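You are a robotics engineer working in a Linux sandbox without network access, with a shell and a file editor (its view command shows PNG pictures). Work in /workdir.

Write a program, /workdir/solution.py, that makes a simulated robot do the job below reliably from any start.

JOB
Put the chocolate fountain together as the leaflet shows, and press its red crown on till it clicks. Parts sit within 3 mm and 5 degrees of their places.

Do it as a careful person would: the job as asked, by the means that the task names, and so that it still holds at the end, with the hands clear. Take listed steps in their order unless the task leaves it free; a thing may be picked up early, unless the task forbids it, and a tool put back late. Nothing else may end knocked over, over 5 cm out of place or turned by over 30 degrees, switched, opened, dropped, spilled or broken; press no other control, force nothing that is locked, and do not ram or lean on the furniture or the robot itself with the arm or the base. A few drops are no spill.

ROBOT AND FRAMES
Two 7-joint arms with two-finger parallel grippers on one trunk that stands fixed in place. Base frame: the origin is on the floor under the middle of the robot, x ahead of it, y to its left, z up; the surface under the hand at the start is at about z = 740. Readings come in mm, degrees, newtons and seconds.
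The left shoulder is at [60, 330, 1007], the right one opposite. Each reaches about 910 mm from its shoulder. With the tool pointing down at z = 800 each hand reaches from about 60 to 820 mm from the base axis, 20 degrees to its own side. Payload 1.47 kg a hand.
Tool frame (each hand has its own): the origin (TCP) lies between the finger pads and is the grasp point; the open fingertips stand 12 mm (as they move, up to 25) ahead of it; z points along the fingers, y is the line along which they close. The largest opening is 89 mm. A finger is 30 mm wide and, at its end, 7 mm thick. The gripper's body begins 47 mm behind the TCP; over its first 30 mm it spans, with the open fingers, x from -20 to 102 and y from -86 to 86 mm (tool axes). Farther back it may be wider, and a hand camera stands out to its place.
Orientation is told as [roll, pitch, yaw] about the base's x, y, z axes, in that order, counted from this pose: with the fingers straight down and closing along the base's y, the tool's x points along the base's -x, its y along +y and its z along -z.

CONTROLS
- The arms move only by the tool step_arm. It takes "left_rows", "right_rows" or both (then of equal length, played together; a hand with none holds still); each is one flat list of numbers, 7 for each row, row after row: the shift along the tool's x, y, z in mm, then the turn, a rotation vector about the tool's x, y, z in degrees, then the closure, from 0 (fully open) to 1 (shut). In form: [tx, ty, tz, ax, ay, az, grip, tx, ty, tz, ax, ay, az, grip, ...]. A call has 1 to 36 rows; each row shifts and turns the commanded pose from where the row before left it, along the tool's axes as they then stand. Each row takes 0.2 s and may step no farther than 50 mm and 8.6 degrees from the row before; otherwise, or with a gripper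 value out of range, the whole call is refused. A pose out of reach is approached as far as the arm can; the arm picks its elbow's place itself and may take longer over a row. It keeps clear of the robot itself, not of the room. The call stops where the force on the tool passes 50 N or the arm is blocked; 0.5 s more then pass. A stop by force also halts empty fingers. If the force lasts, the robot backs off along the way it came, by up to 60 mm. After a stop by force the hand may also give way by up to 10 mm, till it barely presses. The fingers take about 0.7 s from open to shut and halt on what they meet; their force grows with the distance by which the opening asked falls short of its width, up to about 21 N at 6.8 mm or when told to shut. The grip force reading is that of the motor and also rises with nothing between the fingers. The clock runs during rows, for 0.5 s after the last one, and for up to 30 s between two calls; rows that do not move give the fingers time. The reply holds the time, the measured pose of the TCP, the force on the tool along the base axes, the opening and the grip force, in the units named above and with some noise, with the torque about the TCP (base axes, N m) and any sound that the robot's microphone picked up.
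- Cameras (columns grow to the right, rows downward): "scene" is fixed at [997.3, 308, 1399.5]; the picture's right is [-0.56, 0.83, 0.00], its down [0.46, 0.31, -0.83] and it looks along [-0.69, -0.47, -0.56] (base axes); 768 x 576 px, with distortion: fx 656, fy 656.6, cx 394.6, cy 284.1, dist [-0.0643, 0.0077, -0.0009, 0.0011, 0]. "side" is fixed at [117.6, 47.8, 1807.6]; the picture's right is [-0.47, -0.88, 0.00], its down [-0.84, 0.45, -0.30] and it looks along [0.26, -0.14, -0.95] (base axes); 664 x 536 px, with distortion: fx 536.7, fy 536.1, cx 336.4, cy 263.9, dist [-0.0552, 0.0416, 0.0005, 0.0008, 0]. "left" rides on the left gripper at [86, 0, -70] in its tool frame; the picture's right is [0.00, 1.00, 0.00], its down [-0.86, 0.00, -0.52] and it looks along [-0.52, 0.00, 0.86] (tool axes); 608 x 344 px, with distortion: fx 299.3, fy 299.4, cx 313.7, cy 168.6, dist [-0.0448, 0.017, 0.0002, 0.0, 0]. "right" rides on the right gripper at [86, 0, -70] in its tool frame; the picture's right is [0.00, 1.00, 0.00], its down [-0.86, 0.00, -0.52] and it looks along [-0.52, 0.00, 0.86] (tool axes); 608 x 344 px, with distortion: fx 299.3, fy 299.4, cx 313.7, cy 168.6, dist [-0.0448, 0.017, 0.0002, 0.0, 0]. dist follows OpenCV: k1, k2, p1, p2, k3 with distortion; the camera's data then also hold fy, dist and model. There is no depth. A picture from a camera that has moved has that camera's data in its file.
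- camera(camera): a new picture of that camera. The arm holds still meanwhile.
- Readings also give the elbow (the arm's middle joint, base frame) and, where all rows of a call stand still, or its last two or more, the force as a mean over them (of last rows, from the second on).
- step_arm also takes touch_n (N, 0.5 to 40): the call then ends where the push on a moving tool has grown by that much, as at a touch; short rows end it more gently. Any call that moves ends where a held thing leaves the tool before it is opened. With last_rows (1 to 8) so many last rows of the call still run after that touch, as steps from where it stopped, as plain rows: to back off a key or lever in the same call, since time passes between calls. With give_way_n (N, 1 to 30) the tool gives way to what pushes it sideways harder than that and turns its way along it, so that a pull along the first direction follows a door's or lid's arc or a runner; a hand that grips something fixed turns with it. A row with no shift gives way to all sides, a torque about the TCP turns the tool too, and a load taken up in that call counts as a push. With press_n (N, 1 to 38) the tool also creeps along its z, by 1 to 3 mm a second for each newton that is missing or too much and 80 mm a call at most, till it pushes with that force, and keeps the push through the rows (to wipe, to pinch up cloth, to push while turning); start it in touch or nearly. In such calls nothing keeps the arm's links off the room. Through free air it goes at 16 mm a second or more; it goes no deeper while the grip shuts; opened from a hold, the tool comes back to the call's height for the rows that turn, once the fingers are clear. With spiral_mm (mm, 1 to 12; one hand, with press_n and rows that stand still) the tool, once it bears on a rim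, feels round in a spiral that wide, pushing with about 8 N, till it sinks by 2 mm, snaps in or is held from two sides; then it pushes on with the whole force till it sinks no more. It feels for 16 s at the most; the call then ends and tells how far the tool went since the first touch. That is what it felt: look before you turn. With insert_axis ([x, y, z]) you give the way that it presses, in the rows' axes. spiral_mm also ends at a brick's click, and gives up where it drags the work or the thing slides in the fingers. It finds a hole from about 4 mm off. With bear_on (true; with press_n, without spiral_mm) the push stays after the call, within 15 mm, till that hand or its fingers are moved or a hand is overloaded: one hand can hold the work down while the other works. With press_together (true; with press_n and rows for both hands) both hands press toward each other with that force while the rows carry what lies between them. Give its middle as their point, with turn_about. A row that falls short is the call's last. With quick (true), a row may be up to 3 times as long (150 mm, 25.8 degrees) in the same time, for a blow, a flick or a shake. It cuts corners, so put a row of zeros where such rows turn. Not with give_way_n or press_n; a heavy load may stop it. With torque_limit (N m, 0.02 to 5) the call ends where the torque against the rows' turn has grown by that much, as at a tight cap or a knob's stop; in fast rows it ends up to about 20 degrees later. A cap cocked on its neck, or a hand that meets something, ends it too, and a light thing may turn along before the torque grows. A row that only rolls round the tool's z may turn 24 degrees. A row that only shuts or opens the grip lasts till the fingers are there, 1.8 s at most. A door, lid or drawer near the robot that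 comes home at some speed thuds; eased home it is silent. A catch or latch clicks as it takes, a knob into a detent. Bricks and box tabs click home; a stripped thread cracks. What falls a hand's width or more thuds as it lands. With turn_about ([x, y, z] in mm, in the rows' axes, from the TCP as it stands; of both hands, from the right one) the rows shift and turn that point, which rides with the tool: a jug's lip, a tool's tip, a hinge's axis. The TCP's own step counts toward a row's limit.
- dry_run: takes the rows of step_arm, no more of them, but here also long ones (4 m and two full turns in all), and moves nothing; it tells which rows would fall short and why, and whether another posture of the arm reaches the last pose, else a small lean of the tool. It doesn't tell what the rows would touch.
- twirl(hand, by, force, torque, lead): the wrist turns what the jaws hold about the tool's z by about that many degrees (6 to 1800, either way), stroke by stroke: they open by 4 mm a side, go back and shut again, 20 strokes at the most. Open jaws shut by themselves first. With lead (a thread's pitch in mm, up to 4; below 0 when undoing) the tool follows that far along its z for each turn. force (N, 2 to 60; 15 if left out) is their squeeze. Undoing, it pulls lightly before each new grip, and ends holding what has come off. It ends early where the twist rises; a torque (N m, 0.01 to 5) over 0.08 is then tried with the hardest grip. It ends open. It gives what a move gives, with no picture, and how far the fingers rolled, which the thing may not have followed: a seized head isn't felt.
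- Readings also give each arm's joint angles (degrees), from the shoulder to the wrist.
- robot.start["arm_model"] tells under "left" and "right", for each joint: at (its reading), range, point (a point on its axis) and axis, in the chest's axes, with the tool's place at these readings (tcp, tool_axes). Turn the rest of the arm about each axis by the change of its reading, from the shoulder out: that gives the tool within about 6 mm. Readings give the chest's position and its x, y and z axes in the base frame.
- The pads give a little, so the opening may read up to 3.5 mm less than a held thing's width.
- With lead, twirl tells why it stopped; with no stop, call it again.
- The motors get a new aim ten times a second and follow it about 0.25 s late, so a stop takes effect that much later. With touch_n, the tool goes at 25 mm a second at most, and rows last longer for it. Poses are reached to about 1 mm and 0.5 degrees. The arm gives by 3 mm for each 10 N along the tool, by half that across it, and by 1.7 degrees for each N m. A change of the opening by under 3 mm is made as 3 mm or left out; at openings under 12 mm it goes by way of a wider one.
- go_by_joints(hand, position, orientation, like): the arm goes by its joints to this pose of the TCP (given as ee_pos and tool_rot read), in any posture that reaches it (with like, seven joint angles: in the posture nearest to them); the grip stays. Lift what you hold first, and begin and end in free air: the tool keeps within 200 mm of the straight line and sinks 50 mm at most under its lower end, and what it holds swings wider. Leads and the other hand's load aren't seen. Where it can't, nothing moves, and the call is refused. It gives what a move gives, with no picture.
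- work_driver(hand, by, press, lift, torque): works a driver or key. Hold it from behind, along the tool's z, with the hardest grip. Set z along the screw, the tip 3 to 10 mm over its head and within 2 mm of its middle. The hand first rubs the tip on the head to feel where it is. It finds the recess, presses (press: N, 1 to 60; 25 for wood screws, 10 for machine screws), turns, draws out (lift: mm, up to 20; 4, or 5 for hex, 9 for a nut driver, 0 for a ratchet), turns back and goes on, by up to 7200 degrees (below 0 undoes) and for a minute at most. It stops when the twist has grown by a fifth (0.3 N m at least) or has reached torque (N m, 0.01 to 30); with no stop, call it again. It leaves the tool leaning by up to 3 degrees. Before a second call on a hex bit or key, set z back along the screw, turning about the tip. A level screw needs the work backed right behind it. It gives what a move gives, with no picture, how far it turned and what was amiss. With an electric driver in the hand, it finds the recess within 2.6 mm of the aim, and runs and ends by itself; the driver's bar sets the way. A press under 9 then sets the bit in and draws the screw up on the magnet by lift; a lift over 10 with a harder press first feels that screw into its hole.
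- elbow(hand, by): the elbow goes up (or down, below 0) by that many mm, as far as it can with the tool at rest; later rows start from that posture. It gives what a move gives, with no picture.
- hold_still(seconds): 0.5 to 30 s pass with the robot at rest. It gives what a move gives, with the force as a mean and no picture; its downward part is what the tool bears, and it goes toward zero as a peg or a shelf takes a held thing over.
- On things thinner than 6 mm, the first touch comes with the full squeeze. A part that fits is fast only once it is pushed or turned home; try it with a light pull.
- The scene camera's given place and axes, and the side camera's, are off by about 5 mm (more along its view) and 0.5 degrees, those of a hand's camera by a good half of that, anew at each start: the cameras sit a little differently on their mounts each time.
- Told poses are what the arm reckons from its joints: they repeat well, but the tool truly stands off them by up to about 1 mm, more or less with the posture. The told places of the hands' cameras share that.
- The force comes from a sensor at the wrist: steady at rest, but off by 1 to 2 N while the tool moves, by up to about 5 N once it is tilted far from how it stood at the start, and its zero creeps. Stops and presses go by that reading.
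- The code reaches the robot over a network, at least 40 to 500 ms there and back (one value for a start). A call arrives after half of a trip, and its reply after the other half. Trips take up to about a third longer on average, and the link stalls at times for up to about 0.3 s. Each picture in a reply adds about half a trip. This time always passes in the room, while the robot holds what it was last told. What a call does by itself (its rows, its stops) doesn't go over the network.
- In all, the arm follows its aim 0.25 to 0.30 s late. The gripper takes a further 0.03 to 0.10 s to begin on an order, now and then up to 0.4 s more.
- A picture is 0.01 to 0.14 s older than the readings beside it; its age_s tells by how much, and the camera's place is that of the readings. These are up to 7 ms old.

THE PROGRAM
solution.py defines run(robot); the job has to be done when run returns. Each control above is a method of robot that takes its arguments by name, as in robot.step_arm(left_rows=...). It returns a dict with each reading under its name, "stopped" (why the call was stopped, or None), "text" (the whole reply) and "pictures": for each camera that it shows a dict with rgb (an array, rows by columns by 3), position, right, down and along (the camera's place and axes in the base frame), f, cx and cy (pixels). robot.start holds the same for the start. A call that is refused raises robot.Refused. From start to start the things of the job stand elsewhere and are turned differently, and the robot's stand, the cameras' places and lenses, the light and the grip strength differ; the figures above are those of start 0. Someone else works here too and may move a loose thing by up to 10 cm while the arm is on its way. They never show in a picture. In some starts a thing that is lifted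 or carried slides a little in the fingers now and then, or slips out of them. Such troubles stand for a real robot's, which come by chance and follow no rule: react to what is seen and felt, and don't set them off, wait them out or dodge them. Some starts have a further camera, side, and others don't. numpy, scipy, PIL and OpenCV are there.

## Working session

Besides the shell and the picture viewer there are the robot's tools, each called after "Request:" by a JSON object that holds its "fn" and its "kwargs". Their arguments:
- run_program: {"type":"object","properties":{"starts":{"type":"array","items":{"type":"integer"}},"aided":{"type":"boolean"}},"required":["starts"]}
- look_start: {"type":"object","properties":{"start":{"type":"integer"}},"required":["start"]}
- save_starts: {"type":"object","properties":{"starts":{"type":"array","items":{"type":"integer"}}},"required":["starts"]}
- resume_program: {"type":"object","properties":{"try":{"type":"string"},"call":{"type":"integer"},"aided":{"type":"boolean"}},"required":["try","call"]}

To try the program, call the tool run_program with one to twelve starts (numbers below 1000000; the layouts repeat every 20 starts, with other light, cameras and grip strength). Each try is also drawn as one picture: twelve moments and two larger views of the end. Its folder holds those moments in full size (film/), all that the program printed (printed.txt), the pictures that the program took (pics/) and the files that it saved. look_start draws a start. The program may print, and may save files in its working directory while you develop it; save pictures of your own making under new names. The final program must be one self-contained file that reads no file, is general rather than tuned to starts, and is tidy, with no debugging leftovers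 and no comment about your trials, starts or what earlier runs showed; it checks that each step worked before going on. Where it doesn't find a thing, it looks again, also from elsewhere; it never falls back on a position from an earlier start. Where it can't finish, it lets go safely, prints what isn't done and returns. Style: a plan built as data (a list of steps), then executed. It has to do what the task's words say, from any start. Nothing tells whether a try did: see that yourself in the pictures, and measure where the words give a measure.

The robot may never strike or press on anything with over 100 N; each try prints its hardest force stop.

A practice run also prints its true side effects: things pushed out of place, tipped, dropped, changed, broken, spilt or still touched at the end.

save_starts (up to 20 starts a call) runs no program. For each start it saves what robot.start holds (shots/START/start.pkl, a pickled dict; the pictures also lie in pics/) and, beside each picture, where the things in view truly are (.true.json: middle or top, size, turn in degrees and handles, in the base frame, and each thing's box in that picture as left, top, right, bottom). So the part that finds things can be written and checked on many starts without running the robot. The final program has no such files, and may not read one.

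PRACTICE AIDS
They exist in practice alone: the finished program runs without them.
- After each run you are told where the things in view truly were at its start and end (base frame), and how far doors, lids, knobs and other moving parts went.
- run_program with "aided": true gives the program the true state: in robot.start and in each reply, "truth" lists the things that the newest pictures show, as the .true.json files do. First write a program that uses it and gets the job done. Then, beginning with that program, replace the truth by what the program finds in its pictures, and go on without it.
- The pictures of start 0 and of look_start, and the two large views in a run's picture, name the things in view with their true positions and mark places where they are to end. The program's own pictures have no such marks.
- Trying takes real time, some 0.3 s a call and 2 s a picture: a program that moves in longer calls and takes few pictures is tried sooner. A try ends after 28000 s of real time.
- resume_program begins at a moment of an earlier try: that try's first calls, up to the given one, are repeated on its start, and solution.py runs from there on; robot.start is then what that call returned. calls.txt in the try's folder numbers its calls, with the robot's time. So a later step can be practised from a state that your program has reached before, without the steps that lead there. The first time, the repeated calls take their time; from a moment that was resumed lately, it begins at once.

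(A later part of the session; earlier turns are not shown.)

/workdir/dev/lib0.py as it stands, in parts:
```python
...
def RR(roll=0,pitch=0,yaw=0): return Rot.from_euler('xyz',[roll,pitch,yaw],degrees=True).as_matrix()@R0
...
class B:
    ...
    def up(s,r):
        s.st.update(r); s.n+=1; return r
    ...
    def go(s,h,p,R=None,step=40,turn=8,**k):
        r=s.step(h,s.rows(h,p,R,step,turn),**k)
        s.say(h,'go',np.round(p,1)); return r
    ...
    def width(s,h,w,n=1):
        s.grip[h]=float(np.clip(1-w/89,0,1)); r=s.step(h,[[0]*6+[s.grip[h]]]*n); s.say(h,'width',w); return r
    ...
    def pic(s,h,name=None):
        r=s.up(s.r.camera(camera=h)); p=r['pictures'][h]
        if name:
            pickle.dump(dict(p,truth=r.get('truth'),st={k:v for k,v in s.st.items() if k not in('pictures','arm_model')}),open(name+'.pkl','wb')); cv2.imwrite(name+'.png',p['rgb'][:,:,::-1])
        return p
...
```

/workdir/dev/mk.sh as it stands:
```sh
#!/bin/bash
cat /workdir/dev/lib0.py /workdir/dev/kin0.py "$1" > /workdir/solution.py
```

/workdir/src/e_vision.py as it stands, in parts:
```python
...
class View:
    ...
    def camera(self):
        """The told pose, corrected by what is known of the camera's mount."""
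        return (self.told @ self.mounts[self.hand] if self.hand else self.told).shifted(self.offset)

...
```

View /workdir/runs/008_start0/film.png

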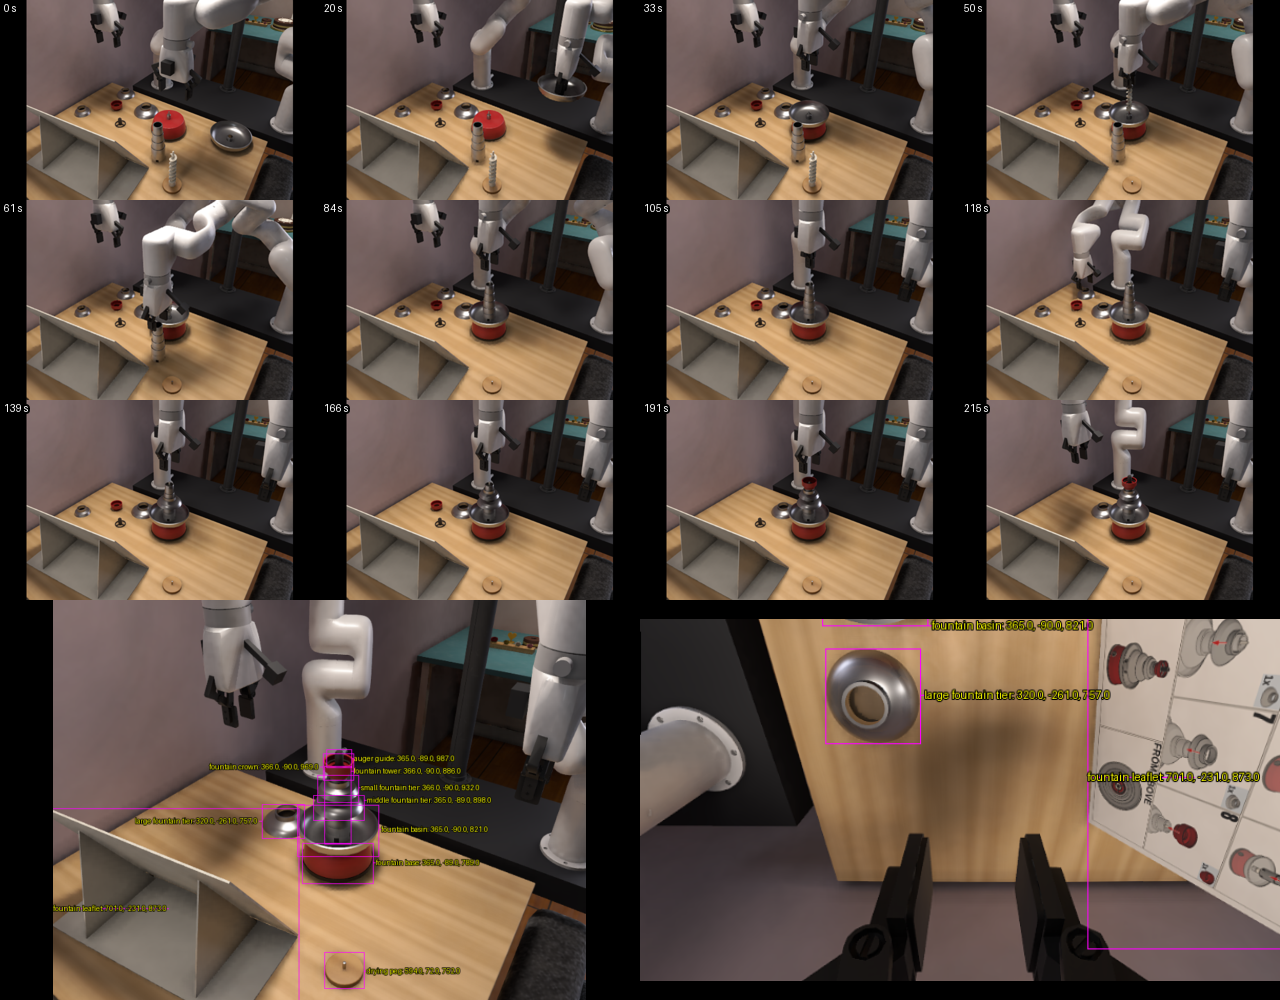

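```bash
cd /workdir; cut -c1-230 runs/008_start0/printed.txt | grep -E '^(5[7-9]|6[0-4]|7[5-9]|8[0-4]|9[4-9]) '; echo; cut -c1-250 runs/005_start0/printed.txt | sed -n 3,22p;  cut -c1-250 runs/005_start0/printed.txt | grep -n 'left the' ; ls runs/008_start0 runs/008_start0/film; sed -n 58,68p runs/008_start0/calls.txt | cut -c1-200
```

```text
57 right width 81 -> [450.1, -250.1, 1080.2] [0.2, 0.2, -90.1] F [-0.1, 0.3, -0.1] T [-0.04, -0.02, -0.01] w 80.9 0.0 stop None []
58 right go [ 315. -249. 1060.] -> [314.8, -249.6, 1059.7] [-0.1, -0.1, -90.0] F [-0.1, 0.2, -0.3] T [-0.02, 0.0, -0.02] w 80.9 0.0 stop None []
59 right go [ 315. -249.  814.] -> [314.4, -249.2, 814.5] [-0.6, -0.1, -90.1] F [0.0, 0.1, -0.3] T [-0.01, -0.02, 0.0] w 80.9 0.1 stop None []
60 right go [ 315. -249.  784.] -> [315.4, -248.5, 784.4] [0.5, 0.0, -89.5] F [0.1, 0.5, -0.3] T [-0.07, 0.01, -0.01] w 80.9 0.1 stop None []
61 right width 0 -> [315.4, -248.6, 784.6] [0.5, 0.0, -89.5] F [0.2, 0.3, -0.1] T [-0.04, 0.03, -0.01] w 53.6 21.0 stop None []
62 right go [ 315. -249.  814.] -> [314.6, -249.4, 813.6] [0.1, -0.3, -90.0] F [0.2, 0.6, -1.2] T [-0.09, 0.04, -0.01] w 53.6 20.9 stop None []
63 right go [ 315. -249. 1060.] -> [315.8, -249.5, 943.9] [-0.1, 0.0, -90.2] F [0.2, 0.5, -0.4] T [-0.05, 0.01, -0.01] w 0.0 15.0 stop stopped in row 6 (right hand): the held thing left the tool; the commanded pose is now the meas
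64 right go [ 365.  -89. 1060.] -> [364.4, -88.7, 1059.4] [0.0, 0.0, -89.9] F [0.2, 0.7, -0.2] T [-0.09, 0.02, -0.01] w 0.0 14.8 stop None []
75 right go [ 256. -432. 1060.] -> [254.9, -430.6, 1060.2] [0.0, -0.1, -90.3] F [0.2, 0.4, -0.4] T [-0.06, 0.04, -0.01] w 76.0 0.0 stop None []
76 right go [ 256. -432.  812.] -> [255.9, -431.3, 812.3] [-0.2, 0.1, -90.2] F [0.3, 0.6, 0.1] T [-0.08, 0.04, -0.01] w 76.0 0.0 stop None []
77 right go [ 256. -432.  782.] -> [255.1, -432.1, 781.4] [0.0, -0.2, -89.7] F [0.4, 0.3, -0.2] T [-0.04, 0.06, 0.0] w 76.0 0.1 stop None []
78 right width 0 -> [255.7, -432.6, 782.0] [0.2, -0.2, -89.6] F [0.4, 0.7, -0.5] T [-0.12, 0.06, 0.0] w 47.9 20.7 stop None []
79 right go [ 256. -432.  812.] -> [255.7, -432.2, 810.6] [-0.1, 0.2, -90.1] F [0.1, 0.1, -0.9] T [0.0, 0.03, -0.01] w 47.9 20.6 stop None []
80 right go [ 256. -432. 1060.] -> [255.7, -431.9, 1059.8] [-0.1, 0.2, -90.1] F [0.5, 0.5, -0.9] T [-0.07, 0.08, 0.0] w 47.9 20.8 stop None []
81 right go [ 365.  -89. 1060.] -> [365.4, -88.1, 1058.6] [0.1, -0.4, -90.1] F [0.3, 0.3, -0.8] T [-0.04, 0.05, -0.01] w 47.9 21.0 stop None []
82 right go [ 365.  -89. 1032.] -> [365.6, -89.6, 1032.4] [0.1, 0.3, -89.7] F [0.4, -0.1, -0.8] T [0.02, 0.05, -0.01] w 47.9 20.3 stop None []
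84 right go [365. -89. 911.] -> [365.2, -89.0, 956.1] [0.0, 0.2, -90.2] F [0.7, 0.6, 0.0] T [-0.07, 0.07, 0.0] w 47.9 20.2 stop stopped in row 18 (right hand): the force on the tool changed by as much as was asked; the commanded p
94 right go [ 492. -500.  780.] -> [492.6, -499.8, 779.3] [0.1, -0.1, -89.7] F [0.3, 0.6, -0.3] T [-0.08, 0.05, -0.01] w 70.3 0.0 stop None []
95 right width 0 -> [492.4, -499.7, 779.3] [0.1, -0.1, -89.7] F [0.4, 0.6, -0.2] T [-0.08, 0.06, 0.0] w 44.1 21.0 stop None []
96 right go [ 492. -500.  810.] -> [491.8, -501.5, 810.6] [0.1, -0.1, -90.2] F [0.3, -0.1, -0.9] T [0.02, 0.05, 0.0] w 44.1 20.5 stop None []
97 right go [ 492. -500. 1060.] -> [492.4, -498.9, 1058.8] [0.0, -0.1, -90.1] F [0.4, 0.4, -1.1] T [-0.04, 0.06, 0.0] w 44.1 21.1 stop None []
98 right go [ 365.  -89. 1060.] -> [362.9, -88.9, 1061.1] [0.1, 0.0, -89.7] F [0.3, 0.6, -0.8] T [-0.08, 0.04, 0.0] w 44.1 20.6 stop None []
99 right go [ 365.  -89. 1030.] -> [364.5, -88.9, 1029.7] [0.1, 0.0, -89.7] F [0.2, 0.3, -0.8] T [-0.04, 0.04, 0.0] w 44.1 20.8 stop None []

3 right gj [ 450 -200 1050] [35.7, -13.8, -15.3, 117.2, -3.6, 76.1, -68.5] -> [450.2, -199.5, 1049.9] [0.0, 0.1, -89.8] F [-0.1, 0.1, -0.3] T [-0.02, -0.02, 0.0] w 88.9 0.1 stop None []
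4 right width 81 -> [450.1, -199.5, 1049.9] [0.0, 0.1, -89.8] F [-0.2, 0.2, -0.3] T [-0.03, -0.03, 0.0] w 80.9 0.1 stop None []
5 right go [ 315. -249. 1020.] -> [314.8, -248.9, 1019.4] [-0.1, -0.1, -90.3] F [-0.3, 0.2, 0.1] T [-0.02, -0.03, 0.0] w 80.9 0.0 stop None []
6 right go [ 315. -249.  815.] -> [314.7, -249.3, 815.1] [-0.3, -0.1, -90.2] F [-0.2, -0.2, -0.2] T [0.03, -0.03, 0.0] w 80.9 0.0 stop None []
7 right go [ 315. -249.  785.] -> [315.3, -249.0, 785.6] [0.3, 0.3, -89.7] F [0.3, 0.5, -0.1] T [-0.06, 0.04, 0.0] w 80.9 0.0 stop None []
8 right width 0 -> [315.3, -249.0, 785.6] [0.3, 0.1, -89.8] F [0.3, 0.0, -0.3] T [0.01, 0.04, 0.0] w 53.6 20.6 stop None []
9 right go [ 315. -249.  815.] -> [314.7, -248.9, 814.8] [0.3, 0.1, -89.8] F [0.2, 0.3, -1.1] T [-0.04, 0.04, 0.0] w 53.6 19.9 stop None []
10 right go [ 315. -249. 1060.] -> [315.9, -248.7, 1060.0] [-0.1, -0.3, -89.8] F [0.3, 0.3, -0.4] T [-0.04, 0.04, 0.0] w 47.1 2.6 stop None []
11 right go [ 450.  -20. 1025.] -> [318.3, -245.5, 1059.0] [-0.1, -0.3, -90.3] F [0.2, -0.1, 0.0] T [0.01, 0.03, 0.0] w 25.5 2.9 stop stopped in row 1 (right hand): the held thing left the tool; the commanded pose is now the measured one ['heard: thu
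14 right go [ 450.     3.1 1025.8] -> [450.9, 3.1, 1025.4] [0.5, 54.9, -89.8] F [0.5, -0.4, -0.4] T [0.09, 0.04, 0.07] w 0.0 16.7 stop None []
16 right go [ 450.  -20. 1025.] -> [449.5, -20.2, 1025.4] [-0.3, 0.1, -89.8] F [-0.6, -0.5, -0.5] T [0.07, -0.07, 0.0] w 0.0 17.4 stop None []
17 right go [ 315. -249. 1060.] -> [314.2, -249.2, 1059.2] [0.0, 0.0, -90.1] F [0.5, 0.1, -0.5] T [-0.01, 0.06, 0.0] w 0.0 17.2 stop None []
18 right go [ 315. -249.  810.] -> [314.9, -249.1, 811.0] [-0.2, -0.1, -90.1] F [0.3, 0.3, 0.4] T [-0.03, 0.04, -0.01] w 0.0 17.4 stop None []
19 right go [ 315. -249.  785.] -> [314.7, -249.2, 784.1] [-0.1, -0.1, -90.1] F [0.2, 0.2, 0.1] T [-0.02, 0.03, 0.01] w 0.0 16.9 stop None []
20 right width 81 -> [315.5, -249.0, 784.4] [0.2, 0.2, -90.1] F [0.0, 0.3, 0.1] T [-0.05, -0.01, 0.0] w 80.9 0.0 stop None []
21 right go [ 315. -249. 1060.] -> [314.8, -248.4, 1060.1] [0.2, 0.0, -89.6] F [0.7, 0.8, -0.6] T [-0.12, 0.09, 0.01] w 80.9 0.1 stop None []
22 right width 40 -> [314.7, -248.4, 1059.9] [0.1, -0.1, -89.6] F [0.1, 0.4, -0.4] T [-0.04, 0.01, 0.0] w 39.9 0.1 stop None []
23 right go [ 455. -288. 1020.] -> [455.7, -288.6, 1019.7] [0.0, -0.1, -90.1] F [0.4, 0.2, 0.1] T [-0.01, 0.05, 0.0] w 39.9 0.1 stop None []
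24 right go [ 455. -288.  807.] -> [453.6, -287.7, 807.3] [-0.3, 0.0, -90.1] F [0.5, 0.5, 0.0] T [-0.04, 0.07, 0.01] w 39.9 0.1 stop None []
25 right go [ 455. -288.  777.] -> [455.6, -288.0, 777.4] [-0.2, 0.0, -90.1] F [0.4, -0.2, 0.0] T [0.04, 0.06, 0.0] w 39.9 0.1 stop None []
11:11 right go [ 450.  -20. 1025.] -> [318.3, -245.5, 1059.0] [-0.1, -0.3, -90.3] F [0.2, -0.1, 0.0] T [0.01, 0.03, 0.0] w 25.5 2.9 stop stopped in row 1 (right hand): the held thing left the tool; the commanded pose is now the measured one ['heard: thu
55:64 right go [ 256. -432. 1060.] -> [255.8, -432.9, 821.8] [0.3, -0.2, -89.9] F [0.2, 0.5, 0.2] T [-0.06, 0.02, -0.01] w 0.0 12.0 stop stopped in row 1 (right hand): the held thing left the tool; the commanded pose is now the measured one []
runs/008_start0:
auger_done.pkl
auger_done.png
auger_in.pkl
auger_in.png
auger_over.pkl
auger_over.png
augerguide_done.pkl
augerguide_done.png
augerguide_in.pkl
augerguide_in.png
augerguide_over.pkl
augerguide_over.png
basin_done.pkl
basin_done.png
basin_in.pkl
basin_in.png
basin_over.pkl
basin_over.png
calls.txt
crown_done.pkl
crown_done.png
crown_in.pkl
crown_in.png
crown_over.pkl
crown_over.png
film
film.png
largetier_done.pkl
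largetier_done.png
largetier_in.pkl
largetier_in.png
largetier_over.pkl
largetier_over.png
middletier_done.pkl
middletier_done.png
middletier_in.pkl
middletier_in.png
middletier_over.pkl
middletier_over.png
pics
printed.txt
smalltier_done.pkl
smalltier_done.png
smalltier_in.pkl
smalltier_in.png
smalltier_over.pkl
smalltier_over.png
solution.py
tower_done.pkl
tower_done.png
tower_in.pkl
tower_in.png
tower_over.pkl
tower_over.png

runs/008_start0/film:
00_0s.png
01_20s.png
02_33s.png
03_50s.png
04_61s.png
05_84s.png
06_105s.png
07_118s.png
08_139s.png
09_166s.png
10_191s.png
11_215s.png
58 94.5 s step_arm
59 96.5 s step_arm
60 98.1 s step_arm
61 99.5 s step_arm
62 100.7 s step_arm
63 102.5 s step_arm
64 104.9 s step_arm
65 105.9 s step_arm
66 106.0 s camera
67 108.3 s step_arm
68 109.4 s hold_still
```

```bash
cd /workdir; cat > dev/e8.py <<'E'
def run(robot):
    b=B(robot); h='right'
    R=RR(0,0,-90)
    b.go('left',[430,200,1080],RR())
    b.gj('right',[450,-250,1080],RR(0,0,-90),like=[42,-7,-14,119,-2,68,-61])
    for n,zt,w in [('large fountain tier',784,56),('middle fountain tier',782,50),('large fountain tier',784,56),('large fountain tier',787,56),('large fountain tier',782.5,56)]:
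        T={t['name']:t for t in b.up(robot.camera(camera='scene'))['truth']}
        if n not in T: T={t['name']:t for t in b.up(robot.camera(camera='right'))['truth']}
        if n not in T: T={t['name']:t for t in robot.start['truth']}
        p=np.array(T[n]['centre'][:2]); print('==',n,zt,T[n])
        b.width(h,w+25); b.go(h,[*p,zt+60],R); b.go(h,[*p,zt],R,step=10); b.width(h,0,2)
        b.go(h,[*p,zt+20],R,step=10); b.pic(h,f'a{b.n}'); b.go(h,[*p,1000],R,step=25); b.pic(h,f'b{b.n}')
        b.go(h,[p[0],p[1]-40,1000],R,step=25); b.go(h,[*p,1000],R,step=25)
        if b.st[h+'_gripper_width']>30: b.go(h,[*p,zt+15],R,step=25); b.go(h,[*p,zt-3],R,step=5,touch_n=4)
        b.width(h,w+25,2); b.go(h,[*p,1000],R)
E
bash dev/mk.sh dev/e8.py
```

```text
(no output)
```

Request:
{"fn": "run_program", "kwargs": {"starts": [20,40,60], "aided": true}}

```text
start 20: the program ran to its end; ended at 100 s after 75 calls; force stops 0; side effects: none; picture: runs/009_start20/film.png
truly, at the start (base frame, mm): fountain base middle [365.0, -89.0, 789.0], turned -93.0 degrees; fountain basin middle [281.0, 154.0, 758.0], turned 74.0 degrees; fountain auger middle [594.0, 72.0, 827.0], turned -89.0 degrees; fountain tower middle [518.0, -38.0, 820.0], turned 116.0 degrees; large fountain tier middle [315.0, -249.0, 757.0], turned -88.0 degrees; middle fountain tier middle [256.0, -432.0, 755.0], turned 87.0 degrees; small fountain tier middle [492.0, -500.0, 754.0], turned -2.0 degrees; auger guide middle [454.0, -288.0, 756.0], turned -21.0 degrees; fountain crown middle [374.0, -384.0, 755.0], turned -86.0 degrees; fountain leaflet middle [701.0, -231.0, 873.0], turned -83.0 degrees; drying peg middle [594.0, 72.0, 752.0], turned -89.0 degrees
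truly, at the end (base frame, mm): fountain base middle [365.0, -89.0, 789.0], turned -93.0 degrees; fountain basin middle [281.0, 154.0, 758.0], turned 74.0 degrees; fountain auger middle [594.0, 72.0, 827.0], turned -89.0 degrees; fountain tower middle [518.0, -38.0, 820.0], turned 116.0 degrees; large fountain tier middle [318.0, -248.0, 757.0], turned -89.0 degrees; middle fountain tier middle [259.0, -371.0, 755.0], turned 85.0 degrees; small fountain tier middle [492.0, -500.0, 754.0], turned -2.0 degrees; auger guide middle [454.0, -288.0, 756.0], turned -21.0 degrees; fountain crown middle [374.0, -384.0, 755.0], turned -86.0 degrees; drying peg middle [594.0, 72.0, 752.0], turned -89.0 degrees; fountain leaflet middle [701.0, -231.0, 873.0], turned -83.0 degrees
0.0, 0.8] T [-0.05, 0.07, 0.01] w 53.6 27.6 stop stopped in row 4 (right hand): the force on the tool changed by as much as was asked; the commanded pose now lies on the row's line, as far along as the tool got []
59 right width 81 -> [317.2, -247.6, 786.4] [0.0, 0.0, -89.8] F [0.1, 0.2, 0.1] T [-0.04, 0.02, -0.01] w 80.8 0.1 stop None []
60 right go [ 317. -248. 1000.] -> [316.9, -249.5, 999.8] [0.0, 0.2, -89.9] F [0.2, 0.2, -0.3] T [-0.01, 0.04, -0.01] w 80.8 0.0 stop None []
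== large fountain tier 782.5 {'name': 'large fountain tier', 'centre': [317.0, -248.0, 757.0], 'size': [124.0, 118.0, 34.0], 'yaw': -89.0, 'tilt': 0, 'foot_top_z': [740.0, 774.0]}
62 right width 81 -> [317.1, -249.4, 1000.0] [-0.1, 0.2, -89.9] F [0.1, 0.1, 0.1] T [-0.01, 0.02, -0.01] w 80.8 0.1 stop None []
63 right go [ 317.  -248.   842.5] -> [316.7, -247.3, 842.0] [-0.2, -0.1, -90.4] F [0.2, 0.2, -0.1] T [-0.02, 0.03, -0.01] w 80.8 0.1 stop None []
64 right go [ 317.  -248.   782.5] -> [317.5, -247.9, 782.6] [0.1, 0.2, -89.9] F [0.0, -0.1, 0.2] T [0.01, 0.01, -0.01] w 80.8 0.1 stop None []
65 right width 0 -> [317.2, -248.5, 783.6] [0.1, 0.2, -89.9] F [-1.1, -0.3, 6.3] T [0.05, 0.37, 0.05] w 53.2 27.4 stop None []
66 right go [ 317.  -248.   802.5] -> [317.3, -247.9, 801.4] [0.1, 0.1, -89.9] F [0.0, -0.1, -0.6] T [0.01, 0.0, -0.01] w 53.2 28.1 stop None []
68 right go [ 317. -248. 1000.] -> [316.5, -247.2, 1000.5] [0.0, -0.1, -89.8] F [0.1, -0.5, -0.4] T [0.08, 0.01, -0.01] w 53.2 27.6 stop None []
70 right go [ 317. -288. 1000.] -> [317.6, -288.0, 999.8] [0.0, -0.1, -89.9] F [0.1, 0.0, -0.9] T [-0.01, 0.02, -0.01] w 53.2 27.7 stop None []
71 right go [ 317. -248. 1000.] -> [317.2, -247.6, 1000.4] [0.0, -0.1, -89.9] F [0.3, 0.0, -0.6] T [0.0, 0.04, -0.01] w 53.2 28.0 stop None []
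72 right go [ 317.  -248.   797.5] -> [316.5, -247.8, 797.1] [0.1, 0.1, -90.4] F [0.1, 0.0, -0.5] T [0.01, 0.01, 0.0] w 53.2 27.6 stop None []
73 right go [ 317.  -248.   779.5] -> [318.0, -247.9, 783.6] [0.1, 0.1, -89.8] F [0.4, 0.3, 0.1] T [0.02, -0.01, 0.01] w 53.2 28.6 stop stopped in row 4 (right hand): the force on the tool changed by as much as was asked; the commanded pose now lies on the row's line, as far along as the tool got []
74 right width 81 -> [318.0, -247.9, 783.7] [0.1, 0.1, -89.8] F [0.0, 0.0, 0.0] T [0.01, 0.01, -0.01] w 80.8 0.0 stop None []
75 right go [ 317. -248. 1000.] -> [317.0, -248.1, 1000.4] [-0.1, -0.2, -90.3] F [0.0, 0.7, 0.6] T [-0.07, -0.01, 0.0] w 80.8 0.1 stop None []

start 40: the program ran to its end; ended at 112 s after 75 calls; force stops 0; side effects: none; picture: runs/009_start40/film.png
truly, at the start (base frame, mm): fountain base middle [365.0, -89.0, 789.0], turned -93.0 degrees; fountain basin middle [281.0, 154.0, 758.0], turned 74.0 degrees; fountain auger middle [594.0, 72.0, 827.0], turned -89.0 degrees; fountain tower middle [518.0, -37.0, 820.0], turned 116.0 degrees; large fountain tier middle [315.0, -249.0, 757.0], turned -88.0 degrees; middle fountain tier middle [256.0, -432.0, 755.0], turned 87.0 degrees; small fountain tier middle [492.0, -500.0, 754.0], turned -2.0 degrees; auger guide middle [455.0, -288.0, 756.0], turned -21.0 degrees; fountain crown middle [375.0, -384.0, 755.0], turned -86.0 degrees; drying peg middle [594.0, 72.0, 752.0], turned -89.0 degrees; fountain leaflet middle [701.0, -231.0, 873.0], turned -83.0 degrees
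truly, at the end (base frame, mm): fountain base middle [365.0, -89.0, 789.0], turned -93.0 degrees; fountain basin middle [281.0, 154.0, 758.0], turned 74.0 degrees; fountain auger middle [594.0, 72.0, 827.0], turned -89.0 degrees; fountain tower middle [518.0, -37.0, 820.0], turned 116.0 degrees; large fountain tier middle [309.0, -213.0, 764.0], turned -90.0 degrees; middle fountain tier middle [255.0, -432.0, 755.0], turned 88.0 degrees; small fountain tier middle [492.0, -500.0, 754.0], turned -2.0 degrees; auger guide middle [455.0, -288.0, 756.0], turned -21.0 degrees; fountain crown middle [375.0, -384.0, 755.0], turned -86.0 degrees; drying peg middle [594.0, 72.0, 752.0], turned -89.0 degrees; fountain leaflet middle [701.0, -231.0, 873.0], turned -83.0 degrees
2.5, -0.7] T [-0.16, 0.04, -0.09] w 53.2 26.0 stop stopped in row 3 (right hand): the force on the tool changed by as much as was asked; the commanded pose now lies on the row's line, as far along as the tool got []
59 right width 81 -> [308.0, -210.6, 799.9] [0.0, 0.2, -89.8] F [0.1, -0.2, 0.0] T [0.02, 0.01, 0.0] w 80.8 0.0 stop None []
60 right go [ 308. -210. 1000.] -> [307.9, -209.7, 1000.3] [0.1, 0.0, -89.8] F [-0.2, -0.1, 0.6] T [0.01, -0.03, -0.01] w 80.8 0.2 stop None []
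== large fountain tier 782.5 {'name': 'large fountain tier', 'centre': [309.0, -212.0, 764.0], 'size': [124.0, 118.0, 34.0], 'yaw': -90.0, 'tilt': 7, 'foot_top_z': [738.0, 790.0]}
62 right width 81 -> [308.0, -209.5, 1000.1] [-0.1, -0.1, -89.8] F [0.0, -0.1, 0.2] T [0.01, -0.01, 0.0] w 80.8 0.0 stop None []
63 right go [ 309.  -212.   842.5] -> [308.7, -212.3, 842.7] [-0.1, 0.1, -90.2] F [0.1, 0.0, 0.1] T [0.0, 0.01, 0.0] w 80.8 0.0 stop None []
64 right go [ 309.  -212.   782.5] -> [309.6, -211.9, 782.1] [-0.2, 0.0, -90.2] F [0.0, 0.0, 0.2] T [0.0, 0.0, 0.01] w 80.8 0.0 stop None []
65 right width 0 -> [311.7, -211.2, 789.7] [0.6, 0.3, -90.1] F [-6.0, -3.6, 20.8] T [0.19, -0.2, 0.0] w 58.0 23.5 stop None []
66 right go [ 309.  -212.   802.5] -> [306.8, -212.9, 794.5] [-0.8, -0.2, -90.1] F [-0.1, -0.1, -0.5] T [0.01, -0.01, 0.0] w 53.2 25.0 stop None []
68 right go [ 309. -212. 1000.] -> [308.1, -211.4, 1000.1] [0.1, 0.0, -89.6] F [-0.2, 0.0, -0.8] T [0.01, -0.03, 0.0] w 53.2 25.3 stop None []
70 right go [ 309. -252. 1000.] -> [308.8, -252.0, 1000.1] [0.1, 0.0, -90.0] F [-0.1, 0.0, -0.7] T [-0.01, -0.01, 0.0] w 53.2 26.0 stop None []
71 right go [ 309. -212. 1000.] -> [309.2, -212.0, 999.4] [0.1, -0.1, -90.0] F [0.0, -0.1, -0.8] T [0.02, -0.01, 0.0] w 53.2 25.8 stop None []
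72 right go [ 309.  -212.   797.5] -> [309.3, -212.2, 797.8] [0.1, 0.0, -90.1] F [-0.2, -0.1, -0.6] T [0.02, -0.02, -0.01] w 53.2 25.9 stop None []
73 right go [ 309.  -212.   779.5] -> [309.6, -212.0, 792.4] [0.1, 0.0, -90.0] F [-0.4, -0.7, 0.5] T [0.09, -0.05, 0.0] w 53.2 25.6 stop stopped in row 3 (right hand): the force on the tool changed by as much as was asked; the commanded pose now lies on the row's line, as far along as the tool got []
74 right width 81 -> [309.6, -212.0, 792.4] [0.1, 0.0, -90.0] F [-0.3, -0.1, -0.1] T [0.01, -0.04, 0.0] w 80.8 0.1 stop None []
75 right go [ 309. -212. 1000.] -> [309.6, -212.2, 999.9] [-0.1, 0.1, -90.0] F [0.2, -0.1, 0.0] T [0.02, 0.02, 0.01] w 80.8 0.1 stop None []

start 60: the program ran to its end; ended at 97 s after 75 calls; force stops 0; side effects: none; picture: runs/009_start60/film.png
truly, at the start (base frame, mm): fountain base middle [365.0, -89.0, 789.0], turned -93.0 degrees; fountain basin middle [281.0, 154.0, 758.0], turned 74.0 degrees; fountain auger middle [594.0, 72.0, 827.0], turned -89.0 degrees; fountain tower middle [518.0, -37.0, 820.0], turned 116.0 degrees; large fountain tier middle [315.0, -249.0, 757.0], turned -88.0 degrees; middle fountain tier middle [256.0, -432.0, 755.0], turned 87.0 degrees; small fountain tier middle [492.0, -500.0, 754.0], turned -2.0 degrees; auger guide middle [455.0, -288.0, 756.0], turned -21.0 degrees; fountain crown middle [375.0, -384.0, 755.0], turned -86.0 degrees; drying peg middle [594.0, 72.0, 752.0], turned -89.0 degrees; fountain leaflet middle [701.0, -231.0, 873.0], turned -83.0 degrees
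truly, at the end (base frame, mm): fountain base middle [365.0, -89.0, 789.0], turned -93.0 degrees; fountain basin middle [281.0, 154.0, 758.0], turned 74.0 degrees; fountain auger middle [594.0, 72.0, 827.0], turned -89.0 degrees; fountain tower middle [518.0, -37.0, 820.0], turned 116.0 degrees; large fountain tier middle [351.0, -298.0, 757.0], turned -88.0 degrees; middle fountain tier middle [256.0, -431.0, 755.0], turned 88.0 degrees; small fountain tier middle [492.0, -500.0, 754.0], turned -2.0 degrees; auger guide middle [455.0, -288.0, 756.0], turned -21.0 degrees; fountain crown middle [375.0, -384.0, 755.0], turned -86.0 degrees; fountain leaflet middle [701.0, -231.0, 873.0], turned -83.0 degrees; drying peg middle [594.0, 72.0, 752.0], turned -89.0 degrees
, 2.2] T [0.08, 0.1, 0.05] w 53.9 20.8 stop stopped in row 4 (right hand): the force on the tool changed by as much as was asked; the commanded pose now lies on the row's line, as far along as the tool got []
59 right width 81 -> [351.5, -297.3, 786.7] [0.0, 0.0, -89.9] F [-0.4, 0.0, 0.0] T [0.0, -0.05, 0.01] w 81.2 0.0 stop None []
60 right go [ 351. -298. 1000.] -> [349.3, -298.3, 999.9] [0.3, 0.0, -90.5] F [-0.1, 0.1, -0.2] T [-0.02, 0.0, 0.0] w 81.2 0.1 stop None []
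== large fountain tier 782.5 {'name': 'large fountain tier', 'centre': [351.0, -297.0, 757.0], 'size': [124.0, 118.0, 34.0], 'yaw': -87.0, 'tilt': 0, 'foot_top_z': [740.0, 774.0]}
62 right width 81 -> [349.6, -298.5, 1000.2] [0.3, 0.0, -90.5] F [-0.1, 0.2, 0.0] T [-0.05, -0.01, 0.0] w 81.2 0.1 stop None []
63 right go [ 351.  -297.   842.5] -> [350.1, -297.3, 842.1] [0.0, 0.0, -90.0] F [-0.2, 0.0, 0.4] T [0.0, -0.02, 0.0] w 81.2 0.0 stop None []
64 right go [ 351.  -297.   782.5] -> [350.6, -296.6, 783.0] [-0.2, -0.1, -89.9] F [-0.5, -0.1, 0.0] T [0.01, -0.07, 0.01] w 81.2 0.0 stop None []
65 right width 0 -> [351.0, -296.3, 783.3] [0.0, 0.0, -89.8] F [-0.9, -0.1, 2.8] T [-0.1, -0.08, -0.03] w 53.9 21.2 stop None []
66 right go [ 351.  -297.   802.5] -> [350.4, -297.0, 802.1] [0.0, 0.0, -89.8] F [-0.2, -0.2, -1.1] T [0.02, -0.04, 0.0] w 53.9 21.6 stop None []
68 right go [ 351. -297. 1000.] -> [351.8, -296.3, 999.7] [-0.1, -0.1, -89.9] F [-0.4, 0.4, -0.1] T [-0.05, -0.04, 0.01] w 53.9 20.8 stop None []
70 right go [ 351. -337. 1000.] -> [351.4, -337.3, 999.2] [-0.1, 0.2, -90.4] F [-0.3, 0.3, -0.4] T [-0.04, -0.03, 0.01] w 53.9 20.9 stop None []
71 right go [ 351. -297. 1000.] -> [351.7, -297.4, 1000.5] [0.0, 0.0, -89.8] F [0.0, -0.1, -0.7] T [0.02, -0.02, 0.02] w 53.9 20.6 stop None []
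72 right go [ 351.  -297.   797.5] -> [350.1, -297.6, 797.0] [0.0, 0.1, -89.8] F [-0.1, 0.2, -0.6] T [-0.02, 0.0, 0.01] w 53.9 21.1 stop None []
73 right go [ 351.  -297.   779.5] -> [350.6, -297.5, 783.6] [0.1, -0.1, -90.2] F [-0.6, 0.0, -0.7] T [-0.03, -0.08, 0.0] w 53.9 20.6 stop stopped in row 4 (right hand): the force on the tool changed by as much as was asked; the commanded pose now lies on the row's line, as far along as the tool got []
74 right width 81 -> [350.9, -297.1, 783.6] [0.1, -0.1, -90.2] F [-0.5, 0.1, -0.1] T [-0.01, -0.06, 0.01] w 81.2 0.1 stop None []
75 right go [ 351. -297. 1000.] -> [350.7, -296.9, 999.6] [0.2, 0.0, -90.2] F [0.0, 0.3, 0.1] T [-0.06, 0.02, 0.0] w 81.2 0.0 stop None []
```

```bash
cd /workdir; for s in 20 40 60; do echo "### $s"; sed -E 's/ T \[[^]]*\]//; s/stopped in row ([0-9]+) \(right hand\): (.{25})[^[]*/ROW\1 \2/; s/, .size.*tilt/ tilt/' runs/009_start$s/printed.txt | grep -vE 'w (7[0-9]|8[0-9])\.' | cut -c1-170 | sed -E 's/right //; s/ stop None \[\]//' | grep -E '==|width 0|left the|1000' ; done
```

```text
### 20
== large fountain tier 784 {'name': 'large fountain tier', 'centre': [315.0, -249.0, 757.0] tilt': 0, 'foot_top_z': [740.0, 774.0]}
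7 width 0 -> [315.8, -248.6, 783.4] [0.0, -0.1, -90.2] F [0.1, 0.0, 0.2] w 54.0 27.6
10 go [ 315. -249. 1000.] -> [314.7, -249.9, 1000.2] [-0.2, 0.4, -89.7] F [-0.1, 0.0, -0.4] w 54.0 27.4
12 go [ 315. -289. 1000.] -> [315.8, -289.0, 999.9] [0.2, -0.1, -90.1] F [0.1, 0.1, -0.3] w 54.0 27.4
13 go [ 315. -249. 1000.] -> [314.7, -249.1, 999.7] [0.2, -0.1, -90.1] F [0.0, 0.0, -0.3] w 54.0 27.7
== middle fountain tier 782 {'name': 'middle fountain tier', 'centre': [256.0, -432.0, 755.0] tilt': 0, 'foot_top_z': [740.0, 771.0]}
22 width 0 -> [256.2, -432.9, 781.9] [0.0, 0.0, -90.1] F [-0.1, 0.1, 0.3] w 0.0 21.0
25 go [ 256. -432. 1000.] -> [255.6, -431.6, 1000.3] [0.1, 0.0, -90.1] F [0.0, 0.0, 0.0] w 0.0 20.3
27 go [ 256. -472. 1000.] -> [256.2, -472.4, 999.1] [-0.1, 0.2, -89.6] F [0.0, 0.1, 0.3] w 0.0 20.6
28 go [ 256. -432. 1000.] -> [256.5, -431.8, 999.9] [0.0, -0.2, -90.2] F [0.2, 0.0, 0.0] w 0.0 21.1
== large fountain tier 784 {'name': 'large fountain tier', 'centre': [316.0, -249.0, 757.0] tilt': 0, 'foot_top_z': [740.0, 774.0]}
35 width 0 -> [316.3, -249.0, 784.1] [-0.1, 0.0, -90.2] F [-0.4, -0.3, 1.0] w 54.0 27.8
38 go [ 316. -249. 1000.] -> [316.1, -249.6, 1000.1] [0.0, -0.2, -90.2] F [0.2, 0.2, -0.6] w 54.0 27.8
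40 go [ 316. -289. 1000.] -> [316.1, -288.7, 999.8] [0.4, 0.1, -90.1] F [-0.1, 0.1, -0.9] w 54.0 27.7
41 go [ 316. -249. 1000.] -> [316.1, -249.1, 1000.2] [-0.3, 0.1, -89.7] F [0.2, -0.4, -0.3] w 54.0 28.0
== large fountain tier 787 {'name': 'large fountain tier', 'centre': [317.0, -248.0, 757.0] tilt': 0, 'foot_top_z': [740.0, 774.0]}
50 width 0 -> [317.2, -248.2, 786.5] [0.0, -0.1, -90.2] F [0.2, -0.1, 0.1] w 53.6 27.7
53 go [ 317. -248. 1000.] -> [315.5, -248.1, 999.4] [-0.1, 0.1, -89.7] F [0.3, 0.1, -0.7] w 53.6 27.3
55 go [ 317. -288. 1000.] -> [317.7, -288.5, 1000.1] [0.0, 0.2, -90.2] F [-0.1, 0.1, -0.7] w 53.6 27.8
56 go [ 317. -248. 1000.] -> [317.0, -248.0, 999.6] [0.4, -0.1, -89.8] F [0.0, -0.1, -0.7] w 53.6 27.7
== large fountain tier 782.5 {'name': 'large fountain tier', 'centre': [317.0, -248.0, 757.0] tilt': 0, 'foot_top_z': [740.0, 774.0]}
65 width 0 -> [317.2, -248.5, 783.6] [0.1, 0.2, -89.9] F [-1.1, -0.3, 6.3] w 53.2 27.4
68 go [ 317. -248. 1000.] -> [316.5, -247.2, 1000.5] [0.0, -0.1, -89.8] F [0.1, -0.5, -0.4] w 53.2 27.6
70 go [ 317. -288. 1000.] -> [317.6, -288.0, 999.8] [0.0, -0.1, -89.9] F [0.1, 0.0, -0.9] w 53.2 27.7
71 go [ 317. -248. 1000.] -> [317.2, -247.6, 1000.4] [0.0, -0.1, -89.9] F [0.3, 0.0, -0.6] w 53.2 28.0
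### 40
== large fountain tier 784 {'name': 'large fountain tier', 'centre': [315.0, -249.0, 757.0] tilt': 0, 'foot_top_z': [740.0, 774.0]}
7 width 0 -> [315.8, -249.2, 784.8] [0.2, -0.1, -90.2] F [0.2, 0.3, 0.0] w 53.6 25.9
10 go [ 315. -249. 1000.] -> [314.2, -248.5, 1000.1] [0.0, 0.2, -89.9] F [0.0, -0.1, -0.8] w 53.6 24.6
12 go [ 315. -289. 1000.] -> [315.0, -289.3, 999.5] [0.1, -0.1, -90.0] F [0.0, 0.1, -0.8] w 53.6 25.9
13 go [ 315. -249. 1000.] -> [315.1, -248.6, 1000.4] [0.1, -0.1, -89.9] F [0.2, 0.0, -0.9] w 53.6 25.5
== middle fountain tier 782 {'name': 'middle fountain tier', 'centre': [256.0, -432.0, 755.0] tilt': 0, 'foot_top_z': [740.0, 771.0]}
22 width 0 -> [256.5, -432.4, 782.2] [-0.2, -0.2, -90.0] F [0.2, 0.3, -0.1] w 47.9 26.0
25 go [ 256. -432. 1000.] -> [256.5, -431.3, 999.7] [0.0, 0.0, -90.1] F [-0.1, -0.2, -0.4] w 47.9 25.6
27 go [ 256. -472. 1000.] -> [255.6, -473.2, 998.7] [0.0, 0.0, -90.1] F [-0.2, 0.3, 0.0] w 47.9 25.5
28 go [ 256. -432. 1000.] -> [256.6, -431.5, 1000.0] [0.0, 0.0, -90.1] F [-0.3, -0.1, -0.5] w 47.9 25.9
== large fountain tier 784 {'name': 'large fountain tier', 'centre': [316.0, -249.0, 757.0] tilt': 0, 'foot_top_z': [740.0, 774.0]}
37 width 0 -> [317.0, -248.9, 786.4] [0.1, 0.3, -90.1] F [-1.3, 0.1, 6.6] w 21.9 20.4
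40 go [ 316. -249. 1000.] -> [315.3, -248.1, 999.7] [0.0, 0.1, -90.1] F [-0.1, -0.1, 0.0] w 0.0 21.2
42 go [ 316. -289. 1000.] -> [316.4, -289.1, 1001.1] [0.0, -0.2, -90.0] F [-0.1, -0.3, -0.1] w 0.0 20.6
43 go [ 316. -249. 1000.] -> [316.1, -248.2, 999.5] [-0.1, -0.2, -90.0] F [0.1, 0.4, 0.2] w 0.0 21.0
== large fountain tier 787 {'name': 'large fountain tier', 'centre': [308.0, -210.0, 757.0] tilt': 0, 'foot_top_z': [740.0, 774.0]}
50 width 0 -> [307.9, -210.3, 786.3] [0.3, -0.2, -90.0] F [0.0, 0.0, -0.1] w 53.6 25.7
53 go [ 308. -210. 1000.] -> [308.1, -210.6, 1000.1] [0.0, 0.2, -90.1] F [0.0, 0.1, -0.6] w 53.6 25.6
55 go [ 308. -250. 1000.] -> [308.5, -249.9, 1000.2] [0.0, -0.1, -90.0] F [-0.1, 0.0, -1.0] w 53.6 25.9
56 go [ 308. -210. 1000.] -> [308.3, -209.4, 1000.1] [0.0, -0.1, -90.0] F [-0.1, 0.1, -0.6] w 53.6 25.7
== large fountain tier 782.5 {'name': 'large fountain tier', 'centre': [309.0, -212.0, 764.0] tilt': 7, 'foot_top_z': [738.0, 790.0]}
65 width 0 -> [311.7, -211.2, 789.7] [0.6, 0.3, -90.1] F [-6.0, -3.6, 20.8] w 58.0 23.5
68 go [ 309. -212. 1000.] -> [308.1, -211.4, 1000.1] [0.1, 0.0, -89.6] F [-0.2, 0.0, -0.8] w 53.2 25.3
70 go [ 309. -252. 1000.] -> [308.8, -252.0, 1000.1] [0.1, 0.0, -90.0] F [-0.1, 0.0, -0.7] w 53.2 26.0
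71 go [ 309. -212. 1000.] -> [309.2, -212.0, 999.4] [0.1, -0.1, -90.0] F [0.0, -0.1, -0.8] w 53.2 25.8
### 60
== large fountain tier 784 {'name': 'large fountain tier', 'centre': [315.0, -249.0, 757.0] tilt': 0, 'foot_top_z': [740.0, 774.0]}
7 width 0 -> [315.6, -249.2, 784.5] [-0.2, 0.2, -90.1] F [-0.3, -0.1, 0.1] w 53.9 20.6
10 go [ 315. -249. 1000.] -> [314.4, -249.8, 999.4] [0.0, 0.2, -89.7] F [0.0, -0.6, -1.0] w 53.9 21.3
12 go [ 315. -289. 1000.] -> [315.6, -289.4, 1000.1] [0.2, 0.2, -90.1] F [-0.3, -0.2, -0.1] w 53.9 20.7
13 go [ 315. -249. 1000.] -> [315.1, -248.6, 999.8] [-0.2, -0.1, -90.2] F [0.1, -0.2, -1.0] w 53.9 20.3
== middle fountain tier 782 {'name': 'middle fountain tier', 'centre': [256.0, -432.0, 755.0] tilt': 0, 'foot_top_z': [740.0, 771.0]}
22 width 0 -> [256.3, -432.6, 782.4] [0.4, -0.5, -90.0] F [-0.5, 0.0, 0.4] w 48.0 20.7
25 go [ 256. -432. 1000.] -> [255.8, -430.0, 998.9] [-0.1, 0.0, -90.0] F [-0.4, 0.1, -0.6] w 48.0 21.0
27 go [ 256. -472. 1000.] -> [255.2, -472.4, 1000.2] [-0.1, -0.4, -90.0] F [-0.2, 0.2, -0.7] w 48.0 21.0
28 go [ 256. -432. 1000.] -> [256.3, -432.0, 999.6] [0.0, 0.2, -90.0] F [-0.3, -0.1, -0.7] w 48.0 20.5
== large fountain tier 784 {'name': 'large fountain tier', 'centre': [315.0, -248.0, 757.0] tilt': 0, 'foot_top_z': [740.0, 774.0]}
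37 width 0 -> [315.9, -247.9, 784.2] [0.0, 0.0, -90.4] F [-0.3, 0.0, 0.3] w 0.0 17.1
40 go [ 315. -248. 1000.] -> [314.7, -247.7, 999.6] [0.0, 0.0, -89.9] F [-0.3, 0.1, 0.2] w 0.0 16.8
42 go [ 315. -288. 1000.] -> [315.2, -288.8, 1000.9] [-0.1, 0.0, -90.0] F [-0.3, -0.2, -0.2] w 0.0 17.5
43 go [ 315. -248. 1000.] -> [315.3, -247.5, 999.2] [-0.1, -0.2, -89.9] F [0.0, 0.3, 0.0] w 0.0 17.2
== large fountain tier 787 {'name': 'large fountain tier', 'centre': [351.0, -298.0, 757.0] tilt': 0, 'foot_top_z': [740.0, 774.0]}
50 width 0 -> [351.6, -298.3, 786.8] [0.0, 0.0, -89.9] F [-0.6, -0.1, 0.6] w 53.9 20.9
53 go [ 351. -298. 1000.] -> [349.8, -297.1, 1000.1] [-0.1, -0.1, -89.9] F [-0.2, -0.2, -1.0] w 53.9 21.0
55 go [ 351. -338. 1000.] -> [351.9, -338.3, 999.6] [0.0, 0.0, -90.0] F [-0.4, -0.1, -0.7] w 53.9 20.7
56 go [ 351. -298. 1000.] -> [351.1, -297.5, 1000.3] [0.0, -0.1, -89.9] F [0.2, -0.6, -0.6] w 53.9 20.9
== large fountain tier 782.5 {'name': 'large fountain tier', 'centre': [351.0, -297.0, 757.0] tilt': 0, 'foot_top_z': [740.0, 774.0]}
65 width 0 -> [351.0, -296.3, 783.3] [0.0, 0.0, -89.8] F [-0.9, -0.1, 2.8] w 53.9 21.2
68 go [ 351. -297. 1000.] -> [351.8, -296.3, 999.7] [-0.1, -0.1, -89.9] F [-0.4, 0.4, -0.1] w 53.9 20.8
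70 go [ 351. -337. 1000.] -> [351.4, -337.3, 999.2] [-0.1, 0.2, -90.4] F [-0.3, 0.3, -0.4] w 53.9 20.9
71 go [ 351. -297. 1000.] -> [351.7, -297.4, 1000.5] [0.0, 0.0, -89.8] F [0.0, -0.1, -0.7] w 53.9 20.6
```

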